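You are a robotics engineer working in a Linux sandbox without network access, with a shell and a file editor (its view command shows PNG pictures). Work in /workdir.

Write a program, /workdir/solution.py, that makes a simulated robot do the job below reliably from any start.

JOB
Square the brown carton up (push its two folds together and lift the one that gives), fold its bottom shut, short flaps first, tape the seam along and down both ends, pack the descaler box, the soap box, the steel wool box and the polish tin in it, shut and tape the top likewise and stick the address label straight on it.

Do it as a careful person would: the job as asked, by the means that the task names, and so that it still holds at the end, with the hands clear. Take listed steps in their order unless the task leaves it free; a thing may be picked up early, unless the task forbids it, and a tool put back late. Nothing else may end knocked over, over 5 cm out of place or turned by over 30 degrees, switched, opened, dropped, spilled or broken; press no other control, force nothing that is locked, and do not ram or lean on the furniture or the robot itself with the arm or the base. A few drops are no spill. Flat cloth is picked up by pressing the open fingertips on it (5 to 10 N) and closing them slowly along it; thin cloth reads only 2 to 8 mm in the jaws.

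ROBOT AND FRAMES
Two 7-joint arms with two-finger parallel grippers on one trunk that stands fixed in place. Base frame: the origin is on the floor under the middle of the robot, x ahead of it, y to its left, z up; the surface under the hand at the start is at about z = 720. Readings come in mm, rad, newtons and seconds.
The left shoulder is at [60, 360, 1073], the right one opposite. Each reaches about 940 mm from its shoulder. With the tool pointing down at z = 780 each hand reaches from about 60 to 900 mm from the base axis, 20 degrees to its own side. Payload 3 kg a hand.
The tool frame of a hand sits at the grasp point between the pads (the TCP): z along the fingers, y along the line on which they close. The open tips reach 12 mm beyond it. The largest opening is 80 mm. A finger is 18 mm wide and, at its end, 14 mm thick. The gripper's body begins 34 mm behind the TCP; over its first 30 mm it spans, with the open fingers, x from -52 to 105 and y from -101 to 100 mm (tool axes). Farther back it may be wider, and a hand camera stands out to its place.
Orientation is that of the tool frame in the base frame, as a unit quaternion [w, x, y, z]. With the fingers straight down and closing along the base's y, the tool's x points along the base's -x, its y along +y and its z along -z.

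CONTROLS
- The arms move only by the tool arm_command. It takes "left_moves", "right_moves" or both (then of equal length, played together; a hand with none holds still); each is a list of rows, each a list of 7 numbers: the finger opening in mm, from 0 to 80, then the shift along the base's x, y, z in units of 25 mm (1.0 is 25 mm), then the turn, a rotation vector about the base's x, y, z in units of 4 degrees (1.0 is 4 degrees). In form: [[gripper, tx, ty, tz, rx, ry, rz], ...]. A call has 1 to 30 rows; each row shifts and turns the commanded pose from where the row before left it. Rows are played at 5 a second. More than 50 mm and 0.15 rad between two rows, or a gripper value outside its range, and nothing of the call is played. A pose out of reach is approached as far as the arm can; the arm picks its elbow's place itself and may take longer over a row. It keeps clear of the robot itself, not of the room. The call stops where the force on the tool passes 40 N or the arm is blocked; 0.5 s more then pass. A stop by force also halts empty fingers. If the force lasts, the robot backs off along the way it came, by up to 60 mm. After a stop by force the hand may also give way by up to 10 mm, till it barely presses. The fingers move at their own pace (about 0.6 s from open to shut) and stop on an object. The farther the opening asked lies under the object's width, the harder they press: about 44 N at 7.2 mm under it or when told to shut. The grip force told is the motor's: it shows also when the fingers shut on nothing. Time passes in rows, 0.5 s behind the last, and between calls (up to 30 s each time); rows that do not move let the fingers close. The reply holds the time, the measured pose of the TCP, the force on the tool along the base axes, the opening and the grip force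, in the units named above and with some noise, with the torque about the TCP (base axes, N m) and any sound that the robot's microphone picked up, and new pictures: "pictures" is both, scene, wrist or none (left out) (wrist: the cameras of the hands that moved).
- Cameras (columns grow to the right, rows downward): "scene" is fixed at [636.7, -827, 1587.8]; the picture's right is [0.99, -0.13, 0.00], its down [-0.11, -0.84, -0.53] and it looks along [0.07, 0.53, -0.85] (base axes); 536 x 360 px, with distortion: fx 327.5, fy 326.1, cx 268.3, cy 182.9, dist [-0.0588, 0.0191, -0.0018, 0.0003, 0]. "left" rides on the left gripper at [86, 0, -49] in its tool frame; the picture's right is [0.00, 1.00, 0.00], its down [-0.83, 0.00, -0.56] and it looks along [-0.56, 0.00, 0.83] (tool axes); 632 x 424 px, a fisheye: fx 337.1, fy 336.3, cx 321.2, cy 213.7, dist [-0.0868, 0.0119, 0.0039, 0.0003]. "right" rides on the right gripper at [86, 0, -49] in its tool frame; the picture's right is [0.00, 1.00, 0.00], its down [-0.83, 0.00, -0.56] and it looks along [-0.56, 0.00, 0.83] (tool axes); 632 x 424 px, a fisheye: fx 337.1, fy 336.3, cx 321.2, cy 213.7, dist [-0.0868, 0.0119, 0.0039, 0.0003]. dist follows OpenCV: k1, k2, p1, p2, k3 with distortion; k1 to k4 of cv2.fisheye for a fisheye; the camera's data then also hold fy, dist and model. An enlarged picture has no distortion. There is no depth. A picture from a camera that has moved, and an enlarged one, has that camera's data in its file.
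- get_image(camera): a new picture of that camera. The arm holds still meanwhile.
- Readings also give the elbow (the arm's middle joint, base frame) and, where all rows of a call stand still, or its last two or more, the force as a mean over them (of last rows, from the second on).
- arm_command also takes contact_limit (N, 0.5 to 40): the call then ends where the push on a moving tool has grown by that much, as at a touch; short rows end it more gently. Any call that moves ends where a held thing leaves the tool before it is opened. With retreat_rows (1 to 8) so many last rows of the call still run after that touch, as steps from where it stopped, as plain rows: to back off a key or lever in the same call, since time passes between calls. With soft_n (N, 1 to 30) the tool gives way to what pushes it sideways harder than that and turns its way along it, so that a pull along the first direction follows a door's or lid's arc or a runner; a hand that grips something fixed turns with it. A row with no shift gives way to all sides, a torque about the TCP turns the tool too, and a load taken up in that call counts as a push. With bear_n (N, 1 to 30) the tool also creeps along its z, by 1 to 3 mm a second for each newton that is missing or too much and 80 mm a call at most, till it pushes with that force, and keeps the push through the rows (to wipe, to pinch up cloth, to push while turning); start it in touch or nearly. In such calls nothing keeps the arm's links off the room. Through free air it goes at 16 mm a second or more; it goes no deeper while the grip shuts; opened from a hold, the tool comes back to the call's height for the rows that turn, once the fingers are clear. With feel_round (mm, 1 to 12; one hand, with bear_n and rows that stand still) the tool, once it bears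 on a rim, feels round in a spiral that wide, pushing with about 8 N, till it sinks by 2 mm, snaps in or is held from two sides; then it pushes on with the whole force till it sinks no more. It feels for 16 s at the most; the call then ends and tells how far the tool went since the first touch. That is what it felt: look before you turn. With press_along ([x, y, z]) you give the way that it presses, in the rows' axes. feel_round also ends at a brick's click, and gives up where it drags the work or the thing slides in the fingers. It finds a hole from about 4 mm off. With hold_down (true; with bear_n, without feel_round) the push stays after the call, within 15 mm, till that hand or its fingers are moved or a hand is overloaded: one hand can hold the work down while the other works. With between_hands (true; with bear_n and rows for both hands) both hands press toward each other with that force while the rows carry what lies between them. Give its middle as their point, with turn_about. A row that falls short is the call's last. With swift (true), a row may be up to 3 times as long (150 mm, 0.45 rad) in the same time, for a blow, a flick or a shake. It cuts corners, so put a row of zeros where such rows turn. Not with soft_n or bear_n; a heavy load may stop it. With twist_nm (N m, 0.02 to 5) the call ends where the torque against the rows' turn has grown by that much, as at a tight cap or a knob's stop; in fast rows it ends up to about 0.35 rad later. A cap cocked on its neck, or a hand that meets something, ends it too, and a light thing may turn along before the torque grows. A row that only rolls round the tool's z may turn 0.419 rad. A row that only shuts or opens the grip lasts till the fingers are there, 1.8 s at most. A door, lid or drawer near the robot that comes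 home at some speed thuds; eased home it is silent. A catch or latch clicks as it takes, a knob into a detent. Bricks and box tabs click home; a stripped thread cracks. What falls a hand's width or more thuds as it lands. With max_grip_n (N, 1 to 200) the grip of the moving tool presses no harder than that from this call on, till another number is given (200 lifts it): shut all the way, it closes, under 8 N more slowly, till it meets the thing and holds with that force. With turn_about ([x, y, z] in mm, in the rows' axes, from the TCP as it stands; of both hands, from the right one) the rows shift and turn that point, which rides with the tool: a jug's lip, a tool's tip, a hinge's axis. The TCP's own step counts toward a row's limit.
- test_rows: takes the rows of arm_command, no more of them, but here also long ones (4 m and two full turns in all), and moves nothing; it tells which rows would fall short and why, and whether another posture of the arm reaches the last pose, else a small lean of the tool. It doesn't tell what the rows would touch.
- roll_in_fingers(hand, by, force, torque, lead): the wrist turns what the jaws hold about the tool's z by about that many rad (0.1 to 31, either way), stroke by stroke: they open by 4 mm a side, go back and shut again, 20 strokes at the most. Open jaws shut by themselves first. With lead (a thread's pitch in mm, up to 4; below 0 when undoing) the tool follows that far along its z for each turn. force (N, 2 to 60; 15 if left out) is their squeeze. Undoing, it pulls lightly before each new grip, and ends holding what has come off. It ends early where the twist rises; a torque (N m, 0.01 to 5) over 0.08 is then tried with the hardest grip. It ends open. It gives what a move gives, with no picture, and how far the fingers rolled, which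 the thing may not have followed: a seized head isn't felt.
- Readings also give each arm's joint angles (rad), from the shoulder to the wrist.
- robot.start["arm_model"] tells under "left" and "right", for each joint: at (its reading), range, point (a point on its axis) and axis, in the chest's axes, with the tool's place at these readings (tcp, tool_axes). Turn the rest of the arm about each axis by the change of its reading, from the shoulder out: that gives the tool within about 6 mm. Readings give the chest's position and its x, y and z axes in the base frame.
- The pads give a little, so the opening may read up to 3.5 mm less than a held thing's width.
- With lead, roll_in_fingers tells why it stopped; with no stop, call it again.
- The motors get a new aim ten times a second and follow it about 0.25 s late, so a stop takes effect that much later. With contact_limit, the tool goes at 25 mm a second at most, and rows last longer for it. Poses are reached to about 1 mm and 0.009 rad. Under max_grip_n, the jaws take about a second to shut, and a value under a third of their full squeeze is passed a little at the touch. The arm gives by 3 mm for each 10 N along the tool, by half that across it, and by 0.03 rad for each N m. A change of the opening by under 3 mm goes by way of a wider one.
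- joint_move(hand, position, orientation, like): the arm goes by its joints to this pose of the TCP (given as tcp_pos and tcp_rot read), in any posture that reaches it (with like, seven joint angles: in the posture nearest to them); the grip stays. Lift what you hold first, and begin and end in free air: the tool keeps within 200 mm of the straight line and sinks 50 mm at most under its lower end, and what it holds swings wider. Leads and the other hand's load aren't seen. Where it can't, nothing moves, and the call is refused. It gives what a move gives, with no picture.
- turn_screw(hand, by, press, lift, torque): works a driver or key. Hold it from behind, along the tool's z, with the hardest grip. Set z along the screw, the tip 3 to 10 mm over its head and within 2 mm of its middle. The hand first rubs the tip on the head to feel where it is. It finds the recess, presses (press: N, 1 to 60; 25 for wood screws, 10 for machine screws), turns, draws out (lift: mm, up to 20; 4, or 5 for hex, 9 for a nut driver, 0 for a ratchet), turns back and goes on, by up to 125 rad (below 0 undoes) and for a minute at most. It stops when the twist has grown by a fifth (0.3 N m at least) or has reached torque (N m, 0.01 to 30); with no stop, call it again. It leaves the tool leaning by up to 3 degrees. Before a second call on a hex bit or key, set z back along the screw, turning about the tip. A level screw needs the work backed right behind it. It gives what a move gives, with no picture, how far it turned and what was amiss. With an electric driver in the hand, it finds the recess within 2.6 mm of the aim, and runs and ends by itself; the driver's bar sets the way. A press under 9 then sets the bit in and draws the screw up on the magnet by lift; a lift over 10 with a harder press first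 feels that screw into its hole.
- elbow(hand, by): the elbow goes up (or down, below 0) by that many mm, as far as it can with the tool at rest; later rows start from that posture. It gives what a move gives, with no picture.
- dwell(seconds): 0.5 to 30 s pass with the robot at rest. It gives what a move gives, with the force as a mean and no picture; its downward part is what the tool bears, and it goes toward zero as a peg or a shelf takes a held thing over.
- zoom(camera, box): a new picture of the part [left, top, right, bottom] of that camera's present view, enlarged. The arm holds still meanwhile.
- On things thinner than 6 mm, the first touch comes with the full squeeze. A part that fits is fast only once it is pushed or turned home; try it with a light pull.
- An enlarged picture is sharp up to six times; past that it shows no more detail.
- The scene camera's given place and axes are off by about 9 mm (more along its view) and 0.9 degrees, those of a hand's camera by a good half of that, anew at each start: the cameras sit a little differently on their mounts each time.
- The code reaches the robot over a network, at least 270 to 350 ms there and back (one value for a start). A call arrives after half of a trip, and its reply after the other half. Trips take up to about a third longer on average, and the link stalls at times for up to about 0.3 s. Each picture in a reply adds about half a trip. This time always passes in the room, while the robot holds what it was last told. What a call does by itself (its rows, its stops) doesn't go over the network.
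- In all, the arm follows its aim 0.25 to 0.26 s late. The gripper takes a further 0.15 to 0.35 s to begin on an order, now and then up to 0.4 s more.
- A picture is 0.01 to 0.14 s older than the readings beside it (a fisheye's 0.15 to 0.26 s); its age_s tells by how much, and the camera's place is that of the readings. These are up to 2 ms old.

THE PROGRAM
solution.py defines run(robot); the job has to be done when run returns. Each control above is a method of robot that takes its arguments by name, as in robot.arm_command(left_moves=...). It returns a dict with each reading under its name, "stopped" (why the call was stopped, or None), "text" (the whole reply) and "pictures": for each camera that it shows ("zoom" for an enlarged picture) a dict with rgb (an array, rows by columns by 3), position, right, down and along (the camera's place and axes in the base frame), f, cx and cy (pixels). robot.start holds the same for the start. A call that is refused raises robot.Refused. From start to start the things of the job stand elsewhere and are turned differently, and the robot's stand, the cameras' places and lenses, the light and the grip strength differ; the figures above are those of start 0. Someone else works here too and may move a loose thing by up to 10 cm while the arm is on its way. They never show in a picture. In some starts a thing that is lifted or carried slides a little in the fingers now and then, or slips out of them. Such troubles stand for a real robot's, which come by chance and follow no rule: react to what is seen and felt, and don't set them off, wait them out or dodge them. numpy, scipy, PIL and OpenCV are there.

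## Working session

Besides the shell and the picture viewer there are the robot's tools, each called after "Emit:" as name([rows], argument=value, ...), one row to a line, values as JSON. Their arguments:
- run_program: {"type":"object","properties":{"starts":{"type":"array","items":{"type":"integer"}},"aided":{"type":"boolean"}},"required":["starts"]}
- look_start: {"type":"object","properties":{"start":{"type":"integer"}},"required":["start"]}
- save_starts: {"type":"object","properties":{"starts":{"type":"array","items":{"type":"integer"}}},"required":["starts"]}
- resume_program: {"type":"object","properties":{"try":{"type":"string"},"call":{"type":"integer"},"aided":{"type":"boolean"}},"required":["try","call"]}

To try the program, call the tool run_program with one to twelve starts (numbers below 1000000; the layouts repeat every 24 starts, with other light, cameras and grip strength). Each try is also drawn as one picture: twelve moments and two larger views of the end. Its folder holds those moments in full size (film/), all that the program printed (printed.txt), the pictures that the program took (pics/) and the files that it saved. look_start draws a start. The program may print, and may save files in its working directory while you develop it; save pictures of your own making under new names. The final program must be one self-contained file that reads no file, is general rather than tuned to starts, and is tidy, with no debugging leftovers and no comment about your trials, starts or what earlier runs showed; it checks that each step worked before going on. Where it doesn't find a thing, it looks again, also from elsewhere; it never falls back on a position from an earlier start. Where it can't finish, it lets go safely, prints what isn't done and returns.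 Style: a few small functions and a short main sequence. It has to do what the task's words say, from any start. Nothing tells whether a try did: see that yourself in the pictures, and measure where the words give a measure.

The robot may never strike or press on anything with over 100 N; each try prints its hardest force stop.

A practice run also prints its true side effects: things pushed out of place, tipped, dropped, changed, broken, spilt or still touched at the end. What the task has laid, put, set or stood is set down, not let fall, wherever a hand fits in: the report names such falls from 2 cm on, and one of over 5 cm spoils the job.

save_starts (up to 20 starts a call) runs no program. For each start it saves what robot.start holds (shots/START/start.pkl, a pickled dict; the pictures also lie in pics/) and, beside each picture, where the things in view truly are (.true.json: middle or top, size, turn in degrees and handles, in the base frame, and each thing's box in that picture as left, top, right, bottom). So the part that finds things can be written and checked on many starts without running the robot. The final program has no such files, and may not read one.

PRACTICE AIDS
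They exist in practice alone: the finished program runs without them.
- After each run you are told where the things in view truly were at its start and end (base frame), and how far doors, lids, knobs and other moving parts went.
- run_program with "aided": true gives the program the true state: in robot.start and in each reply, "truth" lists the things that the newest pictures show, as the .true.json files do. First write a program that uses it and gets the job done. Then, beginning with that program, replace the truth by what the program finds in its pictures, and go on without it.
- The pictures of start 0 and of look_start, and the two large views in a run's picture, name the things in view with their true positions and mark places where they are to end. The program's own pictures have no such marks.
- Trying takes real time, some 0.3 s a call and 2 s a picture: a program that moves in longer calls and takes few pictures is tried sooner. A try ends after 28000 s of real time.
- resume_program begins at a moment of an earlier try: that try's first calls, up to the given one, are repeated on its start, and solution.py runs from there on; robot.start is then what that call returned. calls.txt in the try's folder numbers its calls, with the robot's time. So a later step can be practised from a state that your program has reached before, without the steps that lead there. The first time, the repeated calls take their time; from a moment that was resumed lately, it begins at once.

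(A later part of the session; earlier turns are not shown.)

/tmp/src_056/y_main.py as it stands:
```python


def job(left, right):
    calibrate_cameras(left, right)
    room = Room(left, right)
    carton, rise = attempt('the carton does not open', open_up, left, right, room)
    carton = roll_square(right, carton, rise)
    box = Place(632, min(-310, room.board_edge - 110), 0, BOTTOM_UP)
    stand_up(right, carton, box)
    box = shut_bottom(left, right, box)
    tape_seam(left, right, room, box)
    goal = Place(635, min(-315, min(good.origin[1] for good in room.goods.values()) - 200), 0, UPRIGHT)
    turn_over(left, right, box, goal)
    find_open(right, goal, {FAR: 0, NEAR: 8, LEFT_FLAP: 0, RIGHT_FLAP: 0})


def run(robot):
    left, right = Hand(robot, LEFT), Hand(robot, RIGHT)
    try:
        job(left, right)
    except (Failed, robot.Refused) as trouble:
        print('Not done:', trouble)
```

```bash
cd /workdir && cat src/d_arms.py src/e_square.py src/f_flaps.py
```

```text
# ---------------------------------------------------------------- the arms

class Stopped(Failed):
    """A move that ended before its time."""


class Hand:
    """One arm with its readings, the pose that it was last told, and its camera."""

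    def __init__(self, robot, name):
        self.robot, self.name, self.side = robot, name, 1 if name == LEFT else -1
        self.readings, self.heard, self.mount = dict(robot.start), '', np.zeros(6)
        self.aim, self.gap, self.load, self.view = self.pose(), 80, False, None

    def read(self, what):
        return np.array(self.readings[f'{self.name}_{what}'], float)

    def pose(self):
        return self.read('tcp_pos'), Rotation.from_quat(np.roll(self.read('tcp_rot'), -1)).as_matrix()

    def call(self, control, **arguments):
        self.readings.update(getattr(self.robot, control)(**arguments))

    def follow(self, path, **options):
        return play({self: path}, **options)

    def move(self, position=None, axes=None, gap=None, **options):
        return self.follow([(position, axes, gap)], **options)

    def shift(self, offset, **options):
        return self.move(self.aim[0] + offset, **options)

    def rise(self, height, **options):
        self.shift(Z * max(height - self.aim[0][2], 0), **options)

    def touch(self, offset, force=4, step=4):
        """Moves on till something is felt, and tells whether anything was."""
        return self.shift(offset, step=step, contact_limit=force)

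    def bear(self, force, along=-Z, offset=0, **options):
        """Presses with a force, on the spot or while moving, and keeps it up afterwards."""
        self.shift(offset, bear_n=force, press_along=list(along), hold_down=True, **options)

    def grip(self, least, most, force=200):
        """Shuts the fingers and tells whether they hold something of the expected thickness."""
        self.move(gap=0, tail=5, max_grip_n=force)
        self.load = least < self.read('opening') < most
        return self.load

    def release(self, gap):
        self.load = False
        self.move(gap=min(gap, 80), tail=3, brushing=True)

    def withdraw(self):
        """Sets down what the hand still holds and backs away."""
        if self.load:
            self.touch(Z * (TABLE + 25 - self.aim[0][2]))
        self.release(self.read('opening') + 12)
        self.shift(-45 * self.aim[1][:, 2], step=15, brushing=True)
        self.rise(1020, brushing=True)

    def jump(self, position, axes, like):
        """Goes to a pose by the joints, in the posture nearest to a given one."""
        self.call('joint_move', hand=self.name, position=list(position), like=like,
                  orientation=list(np.roll(Rotation.from_matrix(axes).as_quat(), 1)))
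        self.aim = self.pose()
        if self.readings['stopped']:
            raise Stopped(self.readings['stopped'])

    def wait(self, seconds):
        self.call('dwell', seconds=seconds)

    def go_home(self, position):
        self.jump(position, DOWN, [0.44, 0.44, 0.07, 1.6, 0, 1.1, 0.5] if self.side > 0 else [-0.6, 0.2, 0, 1.7, 0, 1.1, -0.5])

    def look(self, position=None, axes=None):
        if position is not None:
            self.move(position, axes, None if self.load else 80, tail=1)
        self.call('get_image', camera=self.name)
        self.view = View(self.readings['pictures'][self.name], self.mount)
        return self.view

    def reaches(self, position, axes):
        return np.linalg.norm(position - 207 * axes[:, 2] - vec(60, 360 * self.side, 1073)) < 785


def row(before, after):
    """The command that leads from one (position, axes) to the next (position, axes, gap)."""
    turn = np.degrees(Rotation.from_matrix(after[1] @ before[1].T).as_rotvec())
    return [float(after[2]), *((after[0] - before[0]) / 25).tolist(), *(turn / 4).tolist()]


def in_steps(paths, step):
    """Cuts the hands' paths of (position, axes, gap) into equally many short steps; None keeps a value."""
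    steps = {hand: [(*hand.aim, hand.gap)] for hand in paths}
    for goals in zip(*paths.values()):
        goals = {hand: [old if new is None else new for old, new in zip(steps[hand][-1], goal)]
                 for hand, goal in zip(paths, goals)}
        turns = {hand: Rotation.from_matrix(goals[hand][1] @ steps[hand][-1][1].T).as_rotvec() for hand in paths}
        count = int(max(max(np.linalg.norm(goals[hand][0] - steps[hand][-1][0]) / step, np.linalg.norm(turns[hand]) / 0.14)
                        for hand in paths) - 1e-6) + 1
        for hand, (position, _, gap) in goals.items():
            start, axes, _ = steps[hand][-1]
            steps[hand] += [(start + (position - start) * t, Rotation.from_rotvec(turns[hand] * t).as_matrix() @ axes, gap)
                            for t in np.arange(1, count + 1) / count]
    return {hand: poses[1:] for hand, poses in steps.items()}


def play(paths, step=45, tail=0, brushing=False, **options):
    """Moves the hands along their paths together and tells whether a touch that was asked for ended it.

    Brushing fingers may lose what they touch and go on; any other stop raises Stopped."""
    steps = {hand: poses + poses[-1:] * tail for hand, poses in in_steps(paths, step).items()}
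    first = next(iter(paths))
    while steps[first]:
        moves = {f'{hand.name}_moves': [row(a, b) for a, b in zip([hand.aim] + poses, poses[:30])] for hand, poses in steps.items()}
        reply = first.robot.arm_command(**moves, **options)
        stopped = reply['stopped']
        done = int(re.search(r'row (\d+)|$', stopped).group(1) or 30) if stopped else 30
        for hand, poses in steps.items():
            hand.readings.update(reply)
            hand.heard += ''.join(re.findall(r'heard:.*', reply['text']))
            *hand.aim, hand.gap = poses[:done][-1]
            at_rest = tail and len(poses) <= 30 and np.linalg.norm(hand.read('contact_force')) < 2
            if stopped or at_rest or 'bear_n' in options or f'{hand.name} hand out of reach' in reply['text']:
                hand.aim = hand.pose()
            if stopped and f'{hand.name} hand): the held thing left' in stopped:
                hand.load = False
        if stopped and 'contact_limit' in options and 'left the tool' not in stopped:
            return True
        if stopped and brushing and 'left the tool' in stopped:
            rest = {hand: poses[done:] or poses[-1:] for hand, poses in steps.items()}
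            return play(rest, step, 0, brushing, **options)
        if stopped:
            raise Stopped(stopped)
        steps = {hand: poses[30:] for hand, poses in steps.items()}
    return False


def attempt(what, step, left, right, *arguments, tries=3):
    """Repeats a step till it reports success; after a move that was stopped the right hand backs away first."""
    for _ in range(tries):
        try:
            if step(left, right, *arguments):
                return
        except Stopped:
            right.withdraw()
            right.go_home(vec(560, right.aim[0][1], 1080))
    raise Failed(what)


# ---------------------------------------------------------------- looking round

def overhead(x, y, z=1100, heading=0, tilt=15):
    """A pose from which the camera looks down past the fingers."""
    return vec(x, y, z), rot(Z, heading) @ rot(Y, tilt) @ DOWN


def seek(hand, what, lines, guess, reach, turn, least, poses):
    """Looks for a thing from one pose after another, and farther afield each time, till it shows clearly."""
    for pose in poses:
        view = hand.look(*pose)
        for more in (0, 1):
            found = fit([view], lines, guess, reach + 100 * more, turn + 30 * more)
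            if found.score >= least:
                return found
    raise Failed(f'{what} was not found')


def calibrate_cameras(left, right):
    """Takes pictures of the table from several sides to learn how the hands' cameras sit."""
    stops = [(overhead(640, 60), overhead(640, -350)), (overhead(600, 200, 1030, 0, 0), overhead(620, -600)),
             (overhead(700, 130, 1050, -90, 0), overhead(700, -420, 1050, 90, 0)),
             (overhead(660, 60, 1000, 0, 0), overhead(640, -420, 1000, 0, 0)),
             (overhead(680, 100, 1050, 90, 0), overhead(700, -330, 1050, -90, 0))]
    play({hand: [(np.maximum(hand.aim[0], (-np.inf, -np.inf, 1020)), None, 80)] for hand in (left, right)})
    pictures = []
    for at_left, at_right in stops:
        play({left: [(*at_left, 80)], right: [(*at_right, 80)]}, tail=2, pictures='wrist')
        pictures.append(left.readings['pictures'])
    for hand in (left, right):
        hand.mount = calibrate([taken[hand.name] for taken in pictures])


def find_gun(right, guess=Place(725, -690, 8), reach=110, turn=30):
    poses = [overhead(620 + dx, guess.origin[1] + 60 + dy, 1080) for dx, dy in ((0, 0), (-50, -60), (40, 60))]
    return seek(right, 'the tape gun', TAPE_GUN, guess, reach, turn, 0.5, poses)


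def find_label(hand, guess, reach, turn):
    poses = [overhead(guess.origin[0] - 200 + dx, guess.origin[1] + 60 * hand.side + dy, 1020, -15 * hand.side, 0)
             for dx, dy in ((0, 0), (-40, -50), (-40, 50))]
    return seek(hand, 'the address label', LABEL, guess, reach, turn, 0.5, poses)


class Room:
    """Where the carton and the things round it were last seen."""

    def __init__(self, left, right):
        self.gun = find_gun(right)
        self.carton, self.rise = find_flat(right, Place(710, -290, 0), 120, 32)
        poses = [overhead(640, 60), overhead(600, 160)]
        self.basket = seek(left, 'the basket', BASKET, Place(800, 280, 0), 110, 6, 0.4, poses)
        self.basket_edge = min(self.basket(x, -144, 0)[1] for x in (-249, 249))
        self.board, self.goods = None, {}
        self.find_goods(left, GOODS)
        middle = np.mean([good.origin for good in self.goods.values()], 0)
        self.board = seek(left, 'the board', BOARD, Place(*middle[:2], 0), 40, 90, 0.4, poses)
        self.board_edge = min(self.board(x, y, 0)[1] for x in (-110, 110) for y in (-85, 85))
        self.label = find_label(left, Place(880, 20, 0, LABEL_HEIGHT), 120, 35)
        park(left)

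    def floor(self, point):
        """The height of the board or the table under a point."""
        return BOARD_TOP if not self.board or (np.abs(self.board.local(point)[:2]) < (110, 85)).all() else TABLE

    def workplace(self, height):
        """Where both hands can work on the standing carton; for packing, it leaves the hand room beside the goods."""
        boxes = [good.origin[1] - 205 for name, good in self.goods.items() if name != TIN and height == UPRIGHT]
        return Place(635, min(-310, self.board_edge - 110, *boxes), 0, height)

    def find_good(self, view, name):
        """Looks for a good by its colour, then fits its shape."""
        spot = spot_good(view, name, Place(0, 0, 0, BOARD_TOP), (520, 850), (self.carton.origin[1] + 95, self.basket_edge - 5))
        if spot is None:
            return None
        good = fit([view], good_lines(GOODS[name][0]), Place(*spot[:2], 0, self.floor(spot)), 45, 90 * (name != TIN))
        return Place(*good.origin[:2], good.yaw * (name != TIN), good.origin[2]) if good.score > 0.4 else None

    def find_goods(self, hand, names):
        missing = set(names)
        for x, y in ((600, 0), (560, -80), (640, -40), (580, -160)):
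            view = hand.look(*overhead(x, y, 1040))
            found = {name: self.find_good(view, name) for name in missing}
            self.goods.update({name: good for name, good in found.items() if good})
            missing = {name for name in missing if not found[name]}
            if not missing:
                return
        raise Failed(f'the {min(missing)} was not found')


def park(left):
    left.move(vec(480, 260, 1080), DOWN)


# ---------------------------------------------------------------- squaring the carton up

def find_flat(right, guess, reach, turn, rises=(2,)):
    """The carton that is not yet square, and the angle at which its short walls rise."""
    for dx, dy in ((0, 0), (40, -70), (-40, 70)):
        view = right.look(*overhead(620 + dx, guess.origin[1] - 85 + dy))
        for more in (0, 1):
            found = {rise: fit([view], flat_carton(rise), guess, reach + 100 * more, turn + 30 * more) for rise in rises}
            rise = max(found, key=lambda angle: found[angle].score)
            if found[rise].score > 0.38:
                return found[rise], rise
    raise Failed('the flat carton was not found')


def draw_near(right, room):
    """Slides the flat carton to the table's edge, between the board and the tape gun.

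    Drawn off its middle, it turns on the way."""
    least, most = room.gun(34, 8, 0)[1] + 369, room.board_edge - 145
    spare = min(10, (most - least) / 2)
    goal = Place(606, np.clip(-250, least + spare, most - spare), 0)
    for _ in range(10):
        carton = room.carton
        way = goal(0, -170, 0) - carton(0, -170, 0)
        if (np.abs(way[:2]) < (6, 8)).all() and abs(carton.yaw) < 4.5:
            return
        ways = {y: goal(0, y, 0) - carton(0, y, 0) for y in range(-240, 71, 5)}
        y = min(ways, key=lambda y: abs(carton.yaw - (y + 85) * ways[y][0] / 815)) if abs(carton.yaw) > 3 else -85
        right.move(carton(0, y, 70 + 170 * sin(room.rise)), carton.axes @ CAMERA_LEFT, 70)
        right.move(carton(0, y, 32), step=15)
        right.move(bear_n=8, tail=6)
        right.move(right.aim[0] + 1.06 * ways[y] + 2.5 * unit(ways[y]), CAMERA_LEFT, step=12, bear_n=8)
        right.shift(70 * Z)
        guess = Place(*(0.2 * carton.origin + 0.8 * goal.origin)[:2], carton.yaw / 3)
        room.carton, room.rise = find_flat(right, guess, 25 + 0.6 * np.linalg.norm(way), 8 + abs(carton.yaw), {2, room.rise})
    raise Failed('the flat carton does not slide to the edge')


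def push_folds(left, right, carton):
    """Pushes the two folds together and lifts the right one as it gives."""
    lean = np.interp(carton.origin[1], (-380, -320), (15, 0))
    inward = carton.axes[:, 1]
    for height, options in ((125, {}), (12, {'tail': 2}), (0, {'step': 3, 'tail': 1, 'contact_limit': 6})):
        play({left: [(carton(0, 135, 14.5 + 13 * sin(lean) + height), carton.axes @ rot(Y, -lean) @ CAMERA_LEFT, 0)],
              right: [(carton(0, -314, 16.5 + height), carton.axes @ CAMERA_LEFT, 0)]}, **options)
    left.shift(-16 * inward)
    right.touch(30 * inward, 10)
    for _ in range(5):
        force = -right.read('contact_force') @ inward
        if force > 33:
            break
        more = inward * min((35 - force) / 2.3, 7)
        play({left: [(left.aim[0] - more, None, 0)], right: [(right.aim[0] + more, None, 0)]}, step=2, tail=3)
    start = right.aim[0]

    def fold(angle, slack):
        return start + inward * (170 * (1 - cos(angle)) - slack) + Z * 170 * (sin(angle) - 0.035), None, 0
    right.follow([fold(a, 0) for a in np.arange(2.5, 8, 0.5)], tail=2)
    right.follow([fold(a, np.interp(a, (8, 12, 40), (0, 14, 20))) for a in np.r_[9:14, 14:49:2]], tail=3)
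    right.wait(8)
    right.follow([fold(a, np.interp(a, (20, 48), (36, 20))) for a in range(46, 15, -3)])
    play({hand: [(hand.aim[0] + inward * 9 * hand.side, None, 0), (vec(*hand.aim[0][:2], 950), None, 0)]
          for hand in (left, right)})
    park(left)


def roll_square(right, carton, rise):
    """Pinches a short flap and turns its wall well past upright, so that the carton stays square."""
    def pinch(angle, shift=(0, 0), depth=17, gap=0):
        outward = rot(X, -angle) @ -Y
        return carton(*(vec(depth - 137 + shift[0], shift[1] - 121, 2.5) + 50 * outward)), carton.axes @ tool(X, outward), gap

    position, axes, _ = pinch(rise, depth=-18)
    right.move(vec(560, position[1] - 60, 1000), DOWN, 16)
    right.jump(position + 150 * Z, axes, [-1.85, 0.7, 1.05, 2.91, 2.36, 1.22, 0.77])
    right.move(position, axes, tail=2)
    right.move(*pinch(rise, gap=16), step=12)
    if not right.grip(1.5, 5):
        raise Stopped('the flap was not caught')
    right.follow([pinch(a, (0, np.interp(a, (20, 90), (0, -50)))) for a in np.linspace(rise, 133, 26)])
    right.wait(16)
    right.follow([pinch(a, (0, -50)) for a in np.linspace(133, 89, 10)])
    right.move(*pinch(89, (45, -80)), step=15)
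    right.release(25)
    right.follow([(right.aim[0] + offset, None, 25) for offset in (vec(-45, 0, 0), vec(-60, 0, 60))])
    return Place(*carton(45, -80, 0)[:2], carton.yaw)


def make_square(left, right, room):
    """Opens the carton if it is still flat, and rolls it square if it has opened."""
    if room.rise is None:
        room.carton, room.rise = find_flat(right, room.carton, 60, 8, (2, 12, 22, 37, 52, 67, 82))
    if room.rise < 30:
        draw_near(right, room)
    carton, rise, room.rise = room.carton, room.rise, None
    if rise < 10:
        push_folds(left, right, carton)
        carton, rise = find_flat(right, Place(*carton(0, -25, 0)[:2], carton.yaw), 30, 6, range(2, 33, 5))
    room.carton = roll_square(right, carton, rise) if rise > 10 else carton
    return rise > 10


def find_lying(left, guess):
    poses = [overhead(x, guess.origin[1] + dy, 1100, -90, -10) for x, dy in ((600, 330), (540, 280), (640, 400))]
    carton = seek(left, 'the squared carton', lying_carton(0), guess, 15, 6, 0.3, poses)
    park(left)
    return carton


def stand_up(left, right, room):
    """Takes the lying carton by its upper long flap and stands it on its top flaps."""
    carton, goal = find_lying(left, room.carton), room.workplace(BOTTOM_UP)
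    fingers = rot(Z, 30) @ carton.axes[:, 0]
    grasp, axes = carton(-123, 0, 175), tool(fingers, np.cross(Z, fingers))
    right.jump(grasp - 60 * fingers, axes, [-0.6, 0.3, 0.1, 2.7, 2.1, 1.5, -1.5])
    right.move(gap=40, tail=1)
    right.move(grasp, axes, step=15)
    if not right.grip(1.5, 5):
        raise Stopped('the flap was not caught')
    start, end = grasp + vec(10, 0, 50), goal(8, 85, 1003 - BOTTOM_UP)
    right.follow([(start + (end - start) * t + Z * 60 * sin(180 * t), rot(Z, 90 * t) @ rot(Y, 90 * t) @ rot(Z, -carton.yaw * t) @ axes, 0)
                  for t in np.linspace(0, 1, 22)], tail=2)
    right.touch(-40 * Z)
    right.release(30)
    right.shift(120 * Z)
    room.carton = goal
    return True


def square_up(left, right, room):
    attempt('the carton does not open', make_square, left, right, room, tries=4)
    attempt('the carton was not stood up', stand_up, left, right, room)


# ---------------------------------------------------------------- the flaps

def find_open(right, guess, angles, side=1):
    """The standing carton and the angles of its flaps, given roughly how they stand; the camera is on one side of it."""
    for dx, dy in ((0, 0), (-40, -40), (30, 30)):
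        view = right.look(*overhead(*guess(dx, dy, 255), guess.yaw - 90 * side, 8 if right.load else 20))
        for more in (0, 1):
            box, found = fit([view], skewed(open_carton(angles), guess), guess, 25 + 100 * more, 8 + 25 * more), dict(angles)
            for flap in (FAR, NEAR):
                tried = np.arange(-15, 115, 1.5)
                pose = np.array([[*box.origin[:2], box.yaw, box.origin[2]]])
                found[flap] = tried[np.argmax([match([view], skewed(flap_lines(flap, a), box), pose, count=80)[0] for a in tried])]
            box = fit([view], skewed(open_carton(found), box), box, 5, 2)
            if box.score > 0.3:
                return box, found
    raise Failed('the carton was not found')


def draw_in(right, room, box, angles):
    """Draws the open carton by its right flap to where both hands can work on it."""
    goal = room.workplace(box.origin[2])
    for _ in range(3):
        if box.near(goal, 20, 6) and box.origin[1] > min(-335, goal.origin[1] - 8):
            return box, angles
        right.move(box(0, -86.5, 125), box.axes @ DOWN, 36)
        if not right.touch(-50 * Z) and right.grip(1.5, 5):
            right.move(goal(0, -86.5, 75), DOWN, step=8, tail=2)
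        right.release(36)
        right.shift(80 * Z)
        box, angles = find_open(right, goal, angles)
    raise Failed('the carton does not come to its place')


def arc(radius, angle):
    return vec(radius * sin(angle), radius * cos(angle))


def fold_short(right, box, flap, start):
    """Draws a short flap in by its edge with the shut fingers; it springs back half of the way."""
    def tip(inward, height):
        return box(flap[0] * (121.5 - inward), -26.5, height + 12), box.axes @ CAMERA_LEFT, 0

    def edge(angle):
        inward, height = arc(85, angle) if angle <= 90 else arc(71, angle) + vec(14, 0)
        return tip(inward, height + np.interp(angle - start, (10, 35, 80), (-2.5, 0, 1.75)))
    right.move(*tip(*arc(85, start) + vec(0, 14)))
    right.touch(-18 * Z)
    right.follow([edge(a) for a in np.linspace(start, 108, 21)], tail=2, brushing=True)
    right.follow([edge(a) for a in np.linspace(100, 45, 7)] + [(edge(45)[0] + 25 * Z, None, 0)], brushing=True)


def crease_short(right, box, flap):
    """Squeezes a short flap against the inside of its wall, after which it stays level."""
    def inner(inward, height, gap=80):
        return box(flap[0] * (121.5 - inward + gap / 2), -26.5, height + 12), box.axes @ CAMERA_LEFT, gap

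    def face(angle):
        return inner(*(arc(76, angle) - vec(14, 0) if angle <= 90 else arc(62, angle)) + vec(0, 1.75))
    right.move(*inner(45, 85), tail=2)
    right.follow([face(a) for a in np.linspace(50, 133, 12)], tail=1, brushing=True)
    right.follow([inner(45, -40.5, gap) for gap in (72, 64, 56, 50)], tail=2, brushing=True)
    right.follow([inner(gap - 1.75, -40.5, gap) for gap in (46, 40, 34, 28, 22)], tail=1, brushing=True)
    right.wait(5)
    right.follow([inner(gap - 1.75, -40.5, gap) for gap in (27, 34, 40, 47)] + [inner(45, -40.5, gap) for gap in (58, 69, 80)],
                 tail=1, brushing=True)
    right.follow([face(a) for a in np.linspace(133, 80, 6)] + [inner(60, 100)], brushing=True)


def level_short(right, box, angles, flap, least=88):
    """Works on a short flap till it stays folded in by the least angle."""
    for _ in range(5):
        if angles[flap] >= least:
            return box, angles
        if angles[flap] < 35:
            fold_short(right, box, flap, angles[flap])
        else:
            crease_short(right, box, flap)
        box, angles = find_open(right, box, {**angles, flap: 57 if angles[flap] < 35 else 94})
    raise Failed('a short flap does not stay down')


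def on_long(box, hand, x, angle, off=0):
    """The pose in which a hand's shut fingers lie on the outside of the long flap on its side."""
    radius, tilt = (78, 50) if hand.side > 0 else (72, 45)
    inward = -hand.side * Y
    fingers, camera = inward * sin(tilt) - Z * cos(tilt), hand.side * (inward * cos(tilt) + Z * sin(tilt))
    up, out = inward * sin(angle) + Z * cos(angle), Z * sin(angle) - inward * cos(angle)
    corner = 9 if angle + tilt < 90 else -9
    point = vec(x, 0, 3.5) - 86.5 * inward + (radius - 9 + corner) * up + (1.75 + off) * out
    return box(*(point - 12 * fingers - corner * hand.side * camera)), box.axes @ tool(fingers, camera), 0


def left_beside(left, box, x):
    position, axes, _ = on_long(box, left, x, 0, 60)
    left.move(gap=0)
    left.jump(position + vec(0, 100, 120), axes, [0.48, 0.75, 0.32, 1.46, 1.08, 0.57, 1.4])


def right_beside(right, box, x):
    position, axes, _ = on_long(box, right, x, 0, 60)
    right.move(box(x, -170, 200), box.axes @ DOWN, 0)
    right.follow([(position + 70 * Z, axes, 0), (position, axes, 0)])


def fold_long(box, places):
    """Folds long flaps down; places tells for each hand where along the seam it does so."""
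    play({hand: [on_long(box, hand, x, 0, off) for off in (60, 25)] for hand, x in places.items()})
    play({hand: [on_long(box, hand, x, a) for a in range(-10, 91, 5)] for hand, x in places.items()}, tail=2, brushing=True)


def press_at(left, box, x, y, force=16):
    """Moves the left hand's fingers to a spot on the shut flaps and presses there."""
    left.shift(22 * Z, tail=1, brushing=True)
    left.move(box(x, y, 42), step=25, brushing=True)
    left.touch(-25 * Z)
    left.bear(force, tail=6)


def lift_off(left):
    left.follow([(left.aim[0] + offset, None, 0) for offset in (vec(0, 0, 30), vec(0, 200, 150))], brushing=True)


def take_over(left, right, box):
    """Leaves both long flaps to the left hand, which presses on the seam."""
    right.bear(14, tail=6)
    press_at(left, box, -30, 3)
    right.follow([(right.aim[0] + offset, None, 0) for offset in (vec(0, -10, 30), vec(0, -130, 110))])


def shut_bottom(left, right, room):
    box, angles = draw_in(right, room, *find_open(right, room.carton, UNFOLDED))
    for flap in (FAR, NEAR, FAR):
        box, angles = level_short(right, box, angles, flap)
    room.carton = box = draw_in(right, room, box, angles)[0]
    right_beside(right, box, 15)
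    left_beside(left, box, -15)
    fold_long(box, {left: -15, right: 15})
    take_over(left, right, box)


def shut_top(left, right, room):
    """The goods keep the far flap from being creased, so the right hand holds it till a long flap lies on it."""
    box, angles = draw_in(right, room, *find_open(right, room.carton, UNFOLDED))
    box, angles = level_short(right, box, angles, NEAR)
    box, angles = level_short(right, box, angles, FAR, 35)
    room.carton = box = draw_in(right, room, box, angles)[0]
    left_beside(left, box, -45)
    axes = box.axes @ rot(X, 20) @ CAMERA_LEFT
    path = [box(135.5 - 58 * sin(a), -13, 58 * cos(a) + 4.75) - 12 * axes[:, 2] for a in range(45, 96, 7)]
    right.follow([(position, axes, 0) for position in [path[0] + 60 * Z] + path], tail=2, brushing=True)
    fold_long(box, {left: -45})
    left.bear(12, tail=6)
    right.follow([(right.aim[0] + offset, None, 0) for offset in (vec(0, -12, 40), vec(30, -42, 140))])
    right_beside(right, box, 40)
    fold_long(box, {right: 40})
    take_over(left, right, box)
```

```bash
cd /workdir && cat src/g_tape.py src/h_pack.py src/i_label.py src/y_main.py
```

```text
# ---------------------------------------------------------------- the tape

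GUN_GRIP, ROLLER = vec(-52, -17, 31), vec(141.5, -50.5, 29)


def take_gun(right, room):
    room.gun = find_gun(right, room.gun, 20, 10)
    right.move(room.gun(*GUN_GRIP) + 50 * Z, room.gun.axes @ DOWN, 56)
    if right.touch(-50 * Z, 6) or not right.grip(19, 25):
        right.release(60)
    right.shift(200 * Z)
    return right.load


def return_gun(right, room):
    right.move(room.gun(*GUN_GRIP) + 150 * Z, room.gun.axes @ DOWN)
    right.shift(-120 * Z, tail=1)
    right.touch(-40 * Z)
    right.release(56)
    right.shift(200 * Z)


def with_roller(box, x, z, slope):
    """The hand's pose with the gun's roller at a point in the plane of the seam and its handle at a slope."""
    axes = box.axes @ rot(Y, slope) @ rot(X, 90)
    return box(x, 0, z) + axes @ (GUN_GRIP - ROLLER), axes @ DOWN, 0


def roller(right, box):
    position, axes = right.pose()
    return box.local(position - axes @ DOWN.T @ (GUN_GRIP - ROLLER))


def tape_far_end(right, box):
    """Sets the tape on the far wall and rolls it up and over the edge."""
    along = box.axes[:, 0]
    position, axes, _ = with_roller(box, 170, 50, 50)
    right.move(position + vec(-60, -180, 0), axes)
    right.follow([with_roller(box, *at) for at in ((170, 50, 50), (165, 0, 65), (150, -55, 85))], tail=2)
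    right.touch(-25 * along)
    right.bear(5, -along, tail=3)
    right.bear(5, -along, Z * (-2 - roller(right, box)[2]), step=6)
    radius = roller(right, box)[0] - 121.25
    right.follow([with_roller(box, 121 + radius * cos(a), 3 + 14 * sin(a), 85 - a / 6) for a in range(15, 91, 15)]
                 + [with_roller(box, 108, 17, 68)], tail=2)
    right.bear(8, tail=4)


def tape_near_end(right, box):
    """Rolls the tape over the near edge and down the wall, and cuts it."""
    along = box.axes[:, 0]
    x, _, z = roller(right, box)
    right.follow([with_roller(box, x, z, slope) for slope in range(64, 39, -4)], tail=1)
    right.bear(6, tail=6)
    z = roller(right, box)[2]
    right.follow([with_roller(box, -121 - 13 * sin(a), z - 14 + 13 * cos(a), 40 - a / 6) for a in range(0, 91, 15)]
                 + [with_roller(box, -134, z - 22, 25)], tail=2)
    right.bear(5, along, tail=6)
    right.bear(5, along, Z * (-58 - roller(right, box)[2]), step=6)
    x = roller(right, box)[0]
    right.follow([with_roller(box, x, -58, slope) for slope in range(28, 53, 3)], tail=2)
    right.follow([with_roller(box, x - 30, -50, 55), with_roller(box, -170, 60, 50)])


def run_gun(left, right, box):
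    """Tells whether tape was heard to come off the roll all the way, and to be cut only at the end."""
    right.heard = ''
    tape_far_end(right, box)
    if 'rip' not in right.heard or 'snap' in right.heard:
        return False
    press_at(left, box, -30, 76)
    right.heard = ''
    right.bear(8, offset=box.axes[:, 0] * (-109 - roller(right, box)[0]), step=8)
    if right.heard.count('rip') < 3 or 'snap' in right.heard:
        return False
    tape_near_end(right, box)
    return 'snap' in right.heard


def lay_tape(left, right, room):
    """Lays one strip with the gun, which goes back to its place whatever comes of it."""
    box = room.carton
    if not take_gun(right, room):
        return False
    try:
        return run_gun(left, right, box)
    except Stopped:
        return False
    finally:
        position, axes, _ = with_roller(box, -100, 80, 50)
        right.shift(Z * max(65 - roller(right, box)[2], 0), step=20)
        right.move(position - 150 * Y, axes, tail=1)
        right.aim = right.pose()
        return_gun(right, room)


def find_shut(right, guess):
    poses = [overhead(*guess(dx, dy, 240), guess.yaw - 90, 20) for dx, dy in ((0, 0), (-40, -40), (30, 30))]
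    return seek(right, 'the taped carton', skewed(SHUT_CARTON, guess), guess, 20, 8, 0.3, poses)


def tape_seam(left, right, room):
    """Tapes the seam that the left hand holds, and sees that the flaps then stay shut by themselves."""
    attempt('the tape does not take', lay_tape, left, right, room, tries=4)
    lift_off(left)
    room.carton = find_shut(right, room.carton)


# ---------------------------------------------------------------- turning the carton over

def pinch_leg(left, right, room):
    """Pinches the right top flap from the near end, while the left hand keeps the carton from sliding."""
    box = room.carton
    axes, grasp = box.axes @ tool(X, Z), box(-107, -86.5, 744 - BOTTOM_UP)
    way = [vec(560, -680, 950), vec(460, -600, 850), grasp + vec(-60, -20, 26), grasp - 40 * box.axes[:, 0]]
    right.move(vec(620, -680, 1000), DOWN, 32)
    press_at(left, box, -30, 0, 20)
    right.jump(way[0], axes, [-1.8, 1.0, 0.9, 2.7, 2.3, 1.16, -0.63])
    right.follow([(position, axes, 32) for position in way[1:]], tail=2)
    right.move(grasp, step=6, tail=1)
    right.grip(1.5, 5)
    lift_off(left)
    if not right.load:
        right.release(32)
        right.follow([(position, axes, 32) for position in way[::-1]], brushing=True)
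        right.go_home(vec(600, -680, 1050))
        room.carton = find_shut(right, box)
    return right.load


def turn_over(left, right, room):
    """Rolls the carton over onto its taped bottom."""
    attempt('a top flap was not caught', pinch_leg, left, right, room)
    left.go_home(vec(480, 260, 1080))
    box, (start, axes) = room.carton, right.aim
    room.carton = room.workplace(UPRIGHT)
    start, end = start + 30 * Z, room.carton(-134, 92, 907 - UPRIGHT)
    right.follow([(start + (end - start) * t + Z * 40 * sin(180 * t), rot(Z, -box.yaw * t) @ rot(box.axes[:, 0], 180 * t) @ axes, 0)
                  for t in np.linspace(0, 1, 29)], tail=2)
    right.touch(-40 * Z)
    right.release(16)
    right.shift(-34 * X, step=8)
    start = right.aim[0]
    right.follow([(start + vec(0, -175, 15) * t, rot(X, 180 - 180 * t) @ tool(X, Z), 16) for t in np.linspace(0, 1, 7)]
                 + [(vec(465, -620, 900), None, 16), (vec(560, -680, 950), None, 16)])
    right.go_home(vec(600, -680, 1050))
    room.carton = find_open(right, room.carton, UNFOLDED)[0]


# ---------------------------------------------------------------- packing

# For each good: where the fingertips hold it (along it, over its foot), the tool's pitch, and the fingers' place and axes
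# in the carton. The near end stays empty, because the near flap is creased into it.
PACKING = {TIN: (0, 16, -15, vec(4, -47, -94.5), rot(Y, 6) @ rot(X, -15) @ CAMERA_LEFT),
           STEEL_WOOL: (7, 25, 0, vec(19, 26.5, -92), CAMERA_RIGHT),
           SOAP: (10, 16, 0, vec(2, 26.5, -94.5), rot(Y, 3) @ CAMERA_RIGHT),
           DESCALER: (5, 30, 0, vec(2, 26.5, -62.5), CAMERA_RIGHT)}


def block(xs, ys, zs):
    return np.array(list(itertools.product(np.linspace(*xs, 5), np.linspace(*ys, 11), zs)))


def hand_shape(gap):
    """Points on the fingertips, the fingers' links, the hand's body and its camera, in the tool's frame."""
    half = np.vstack([block((-9, 9), (gap / 2, gap / 2 + 14), [12]), block((-9, 9), (gap / 2, gap / 2 + 37), [-28]),
                      block((-22, 22), (0, 101), [-34, -108]), block((70, 105), (0, 45), [-50, -88]),
                      block((-52, -28), (0, 30), [-50, -88])])
    return np.vstack([half, half * (1, -1, 1)])


def obstacles(room, but):
    """The things on the table as (place, half length, half width, top)."""
    feeder = Place(*room.label(14, 0, 0)[:2], room.label.yaw)
    return [(room.basket, 250, 145, BASKET_TOP), (feeder, 72, 60, LABEL_HEIGHT + 1), (room.carton, 128, 90, UPRIGHT + 90)] + [
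        (good, GOODS[name][0][0] / 2, GOODS[name][0][1] / 2, good.origin[2] + GOODS[name][0][2])
        for name, good in room.goods.items() if name != but]


def clearance(points, things):
    return min(np.c_[np.abs(place.local(points)[:, :2]) - (length, width), points[:, 2] - top].max(1).min()
               for place, length, width, top in things)


class Hold:
    """A way to hold a good: turned about the upright, rolled about its length and pitched about the closing line."""

    def __init__(self, hand, name, turn, height, roll, pitch):
        offset, best_height, best_pitch = PACKING[name][:3]
        self.hand, self.turn, self.height, self.gap = hand, turn, height, GOODS[name][0][1] + 14
        self.axes = rot(Z, turn) @ rot(X, roll) @ rot(Y, best_pitch + pitch) @ DOWN
        self.tip, self.shape = rot(Z, turn) @ vec(-offset, 0, height), hand_shape(self.gap)
        self.fits_in = hand.side < 0 and np.hypot(roll, pitch) < 9 and height >= best_height
        self.cost = 100 * (not self.fits_in) + abs(roll) * height / 12 + abs(pitch) / 2 + abs(height - best_height) / 3 + abs(turn) / 60

    def pose(self, good):
        axes = good.axes @ self.axes
        return good(*self.tip) - 12 * axes[:, 2], axes

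    def free(self, good, things):
        position, axes = self.pose(good)
        if abs(wrap(good.yaw + self.turn)) > 115 or not self.hand.reaches(position, axes):
            return False
        points = position + self.shape @ axes.T
        return points[:, 2].min() > good.origin[2] + 0.5 and clearance(points, things) > 2.5


def holds(left, right, name):
    """The ways to hold a good, the best first."""
    length, width, height = GOODS[name][0]
    turns = range(-90, 91, 30) if length == width else (0, 180)
    ways = itertools.product((right, left), [name], turns, {16, PACKING[name][1], height - 14},
                             (0, -6, 6, -12, 12, -18, 18), (0, -6, 6, -15, 15, -25, 25))
    return sorted((Hold(*way) for way in ways), key=lambda hold: hold.cost)


def free_spot(room, name, hold, direct):
    """The nearest place to which a good can be brought in one hold and from which it can be packed in another."""
    good, things, (length, width, _) = room.goods[name], obstacles(room, name), GOODS[name][0]
    foot = block((-length / 2 - 6, length / 2 + 6), (-width / 2 - 6, width / 2 + 6), [0])
    spots = [Place(x, y, good.yaw + turn, room.floor(vec(x, y, 0)))
             for x in range(575, 780, 12) for y in range(-200, 120, 12) for turn in (0, -30, 30, -60, 60)]
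    for spot in sorted(spots, key=lambda spot: np.linalg.norm(spot.origin - good.origin) + abs(spot.yaw - good.yaw)):
        points = spot.origin + foot @ spot.axes.T
        if clearance(points, things) < 4 or len({room.floor(point) for point in points}) > 1 or not hold.free(spot, things):
            continue
        nearby = [Place(*(spot.origin[:2] + off), spot.yaw, spot.origin[2]) for off in vec((6, 6), (-6, -6))]
        if all(any(way.free(place, things) for way in direct) for place in nearby):
            return spot


def plan_pick(left, right, room, name):
    """How to hold a good, and where to put it first if it cannot go into the carton in that hold."""
    ways, things = holds(left, right, name), obstacles(room, name)
    free = [hold for hold in ways if hold.free(room.goods[name], things)]
    if free and free[0].fits_in:
        return free[0], None
    for hold in free[:12]:
        spot = free_spot(room, name, hold, [way for way in ways if way.fits_in and way.cost < 6])
        if spot:
            return hold, spot
    raise Failed(f'there is no room to take hold of the {name}')


def pick(room, name, hold):
    """Takes a good, provided that a close look shows it still in its place."""
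    hand, good = hold.hand, room.goods[name]
    position, axes = hold.pose(good)
    hand.move(vec(*position[:2] - 0.05 * (position[:2] - (60, 360 * hand.side)), 1000), axes, 80)
    seen = room.find_good(hand.look(position + 115 * Z), name)
    if seen:
        room.goods[name] = seen = Place(*seen.origin[:2], good.yaw + wrap(seen.yaw - good.yaw, 180), seen.origin[2])
    if seen and seen.near(good, 14, 12):
        position, axes = hold.pose(seen)
        hand.move(position + 50 * Z, axes, hold.gap, tail=2)
        if hand.touch(-50 * Z, 5, 5) or not hand.grip(25, hold.gap - 3, 30):
            hand.release(hold.gap)
        hand.shift(70 * Z, step=20)
    return hand.load


def put_down(hold, spot):
    hand, (position, axes) = hold.hand, hold.pose(spot)
    hand.follow([(position + Z * height, axes, 0) for height in (75, 20)], step=20)
    hand.touch(-28 * Z, 3)
    hand.release(hold.gap)
    hand.shift(80 * Z, step=20)


def inside(box, x, y, z, axes, gap):
    """The pose with the fingertips at a point in the carton."""
    return box(x, y, z) - 12 * box.axes @ axes[:, 2], box.axes @ axes, gap


def look_in(right, room, name):
    """Finds the carton anew, and tells where a good shows in it; None if it does not."""
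    _, y, floor = PACKING[name][3]
    room.carton = box = find_open(right, room.carton, UNFOLDED, -np.sign(y))[0]
    spot = spot_good(right.view, name, Place(*box.origin[:2], box.yaw, UPRIGHT + floor), (-115, 115), (-80, 80))
    return None if spot is None else box.local(spot)


def lower_in(right, room, name, hold):
    """Lowers the held good into the carton and lets it go, unless it meets something on the way."""
    (x, y, floor), axes = PACKING[name][3:]
    room.carton = box = find_open(right, room.carton, UNFOLDED, -np.sign(y))[0]
    way = [(min(x, 8), 0.6 * y, hold.height + 104), (min(x, 8), 0.6 * y, hold.height + 70), (min(x, 8), y, 55),
           (min(x, 8), y, 15), (x, y, -10)]
    right.move(*inside(box, *way[0], axes, 0), tail=2)
    right.follow([inside(box, *at, axes, 0) for at in way[1:] + [(x, y, floor + hold.height - 8)]], step=6, contact_limit=4)
    tips = box.local(right.aim[0])[2] - 12
    if tips < floor + hold.height + 14:
        right.release(right.read('opening') + 9)
    right.follow([inside(box, *at, axes, None) for at in way[::-1] if at[2] > tips] + [inside(box, 0, 0, 230, axes, None)],
                 step=20, brushing=True)
    return not right.load


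def push_to_far_end(left, right, room):
    """The hand is too wide to reach the carton's end, so the fingers push the steel wool box there as they open."""
    def tip(x, z, lean, gap):
        return inside(room.carton, x, 26.5, z, rot(Y, lean) @ CAMERA_RIGHT, gap)
    spot = look_in(right, room, STEEL_WOOL)
    if spot is None or spot[0] > 76:
        return spot is not None
    x = np.clip(spot[0] - 49, -32, 4)
    lean = np.interp(x, (-32, -8), (17, 0))
    right.follow([tip(4, 130, 0, 0), tip(4, 10, 0, 0), tip(x, -36, lean, 0)], step=20, tail=3, max_grip_n=200)
    if not right.move(*tip(x, -66, lean, 0), step=5, contact_limit=3):
        right.follow([tip(12, -66, 0, 0)] + [tip(12, -66, 0, gap) for gap in range(8, 73, 8)], step=4, tail=3, brushing=True)
    right.follow([tip(4, -36, 0, 40), tip(4, 130, 0, 40), tip(0, 230, 0, 40)], step=20, brushing=True)
    return False


def relay(left, right, room, name, hold, spot):
    """Brings a good to a better place on the table."""
    if hold.hand is left:
        right.move(vec(560, -400, 1080), DOWN)
    try:
        if pick(room, name, hold):
            put_down(hold, spot)
            room.goods[name] = spot
    except Stopped:
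        hold.hand.withdraw()
    hold.hand.rise(1000)
    park(left)


def carry_in(right, room, name, hold):
    right.rise(990, step=30)
    heading = wrap(room.goods[name].yaw + hold.turn) + 90 * np.sign(PACKING[name][3][1])
    right.move(*overhead(620, (right.aim[0][1] + room.carton.origin[1]) / 2, 1040, heading / 2, 0))
    if not any(lower_in(right, room, name, hold) for _ in range(3)):
        position, axes = hold.pose(room.goods[name])
        right.move(axes=DOWN)
        right.move(position + 220 * Z, axes)
        put_down(hold, room.goods[name])
        raise Failed(f'the {name} does not go into the carton')


def pack(left, right, room, name):
    """Packs one good, by way of a better place on the table if the right hand cannot take it straight."""
    hold, spot = plan_pick(left, right, room, name)
    if spot:
        relay(left, right, room, name, hold, spot)
        if room.goods[name] is spot:
            return False
    elif pick(room, name, hold):
        carry_in(right, room, name, hold)
    right.rise(1000)
    if look_in(right, room, name) is not None:
        return True
    room.find_goods(right, room.goods)
    return False


def pack_goods(left, right, room):
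    for name in PACKING:
        room.carton = draw_in(right, room, room.carton, UNFOLDED)[0]
        attempt(f'the {name} was not packed', pack, left, right, room, name, tries=7)
        if name == STEEL_WOOL:
            attempt(f'the {name} does not slide to the far end', push_to_far_end, left, right, room, tries=5)
        del room.goods[name]


# ---------------------------------------------------------------- the label

def label_pinch(frame, x, y, z, pitch, swing, gap=0):
    """The pose with the fingertips at a point, pointing ahead and down and swung sideways in the label's plane."""
    axes = frame.axes @ tool(vec(cos(pitch), 0, -sin(pitch)), -Y) @ rot(Y, -swing)
    return frame(x, y, z) - 12 * axes[:, 2], axes, gap


def brightness(view, label):
    return np.nanmedian(view.colours(patch(label, (-20, 45), (-28, 28), 0)))


def peel_label(left, right, room):
    """Pinches the label's free end and peels it off the feeder, which then shows dark."""
    room.label = label = find_label(right, room.label, 15, 8)
    before = brightness(right.view, label)
    room.swing = next((a for a in (0, 8, 16) if right.reaches(*label_pinch(label, -30, 10, 15, 40, a)[:2])), 24)

    def tip(x, z, gap=0):
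        return label_pinch(label, x, 0, z, 40, room.swing, gap)
    right.move(vec(660, -220, 1040), DOWN, 40)
    right.jump(vec(700, -200, 1000), tip(0, 0)[1], [0.3, 0.88, -0.02, 1.4, -1.42, 0.36, 0.18])
    right.follow([tip(-103, 90, 40), tip(-83, 6, 40)], tail=2)
    right.move(*tip(-43, 4, 40), step=8, tail=2)
    right.follow([tip(-43 + 5 * t, 4 + 11.5 * t, 40 - 40 * t) for t in np.arange(1, 9) / 8], tail=5, max_grip_n=200)
    right.follow([tip(-48, 30), tip(-68, 70)], step=6, brushing=True)
    right.move(*tip(-108, 140), step=15, tail=1, brushing=True)
    if brightness(right.look(), label) < 0.6 * before:
        return True
    right.release(40)
    right.go_home(vec(660, -220, 1040))
    return False


def lay_label(right, room):
    """Lets the label's hanging end down on the left top flap and lays the rest of it behind."""
    def tip(x, z, pitch, gap=0):
        return label_pinch(room.carton, x, 42, z + 6.5, pitch, room.swing, gap)
    right.follow([tip(0, 150, 50), tip(-5, 110, 50)], step=25, tail=2, brushing=True)
    right.follow([tip(-5, 85, 50), tip(-20, 65, 52), tip(-33, 45, 55), tip(-40, 25, 55)], step=6, tail=2, brushing=True)
    right.follow([tip(-40, 25, 55, gap) for gap in (4, 8, 12)], tail=3, brushing=True)
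    right.follow([tip(-80, 24, 55, 12), tip(-95, 60, 55, 12)], step=4, brushing=True)
    right.move(*tip(-60, 200, 55, 12))
    right.go_home(room.carton(0, 0, 240))


def find_laid_label(right, box):
    poses = [overhead(*box(dx, dy, 200), box.yaw - 90, 20) for dx, dy in ((0, 20), (-40, -20), (30, 40))]
    return seek(right, 'the label on the carton', LABEL, Place(*box(0, 42, 0)[:2], box.yaw, box.origin[2] + 7), 25, 12, 0.4, poses)


def stick_label(left, right, room):
    left.go_home(vec(480, 260, 1080))
    attempt('the label does not come off the feeder', peel_label, left, right, room)
    lay_label(right, room)
    label = find_laid_label(right, room.carton)
    for x in (44, 15, -15, -44):
        right.move(label(x, 0, 28), label.axes @ DOWN, 30, tail=1)
        right.touch(-26 * Z, 7, 3)
        right.shift(18 * Z)
    right.shift(100 * Z)
    box = find_shut(right, room.carton)
    if abs(find_laid_label(right, box).yaw - box.yaw) > 8:
        raise Failed('the label is not straight')


# ---------------------------------------------------------------- the job

STEPS = (('square the carton up', square_up), ('fold the bottom shut', shut_bottom), ('tape the bottom', tape_seam),
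         ('turn the carton over', turn_over), ('pack the goods', pack_goods), ('fold the top shut', shut_top),
         ('tape the top', tape_seam), ('stick the label on', stick_label))


def run(robot):
    left, right = Hand(robot, LEFT), Hand(robot, RIGHT)
    to_do = list(STEPS)
    try:
        calibrate_cameras(left, right)
        room = Room(left, right)
        while to_do:
            to_do[0][1](left, right, room)
            del to_do[0]
    except (Failed, robot.Refused) as trouble:
        print(f'Stopped: {trouble}. Not done:', ', '.join(what for what, _ in to_do))
        for hand in (right, left):
            with contextlib.suppress(Failed, robot.Refused):
                hand.withdraw()
```

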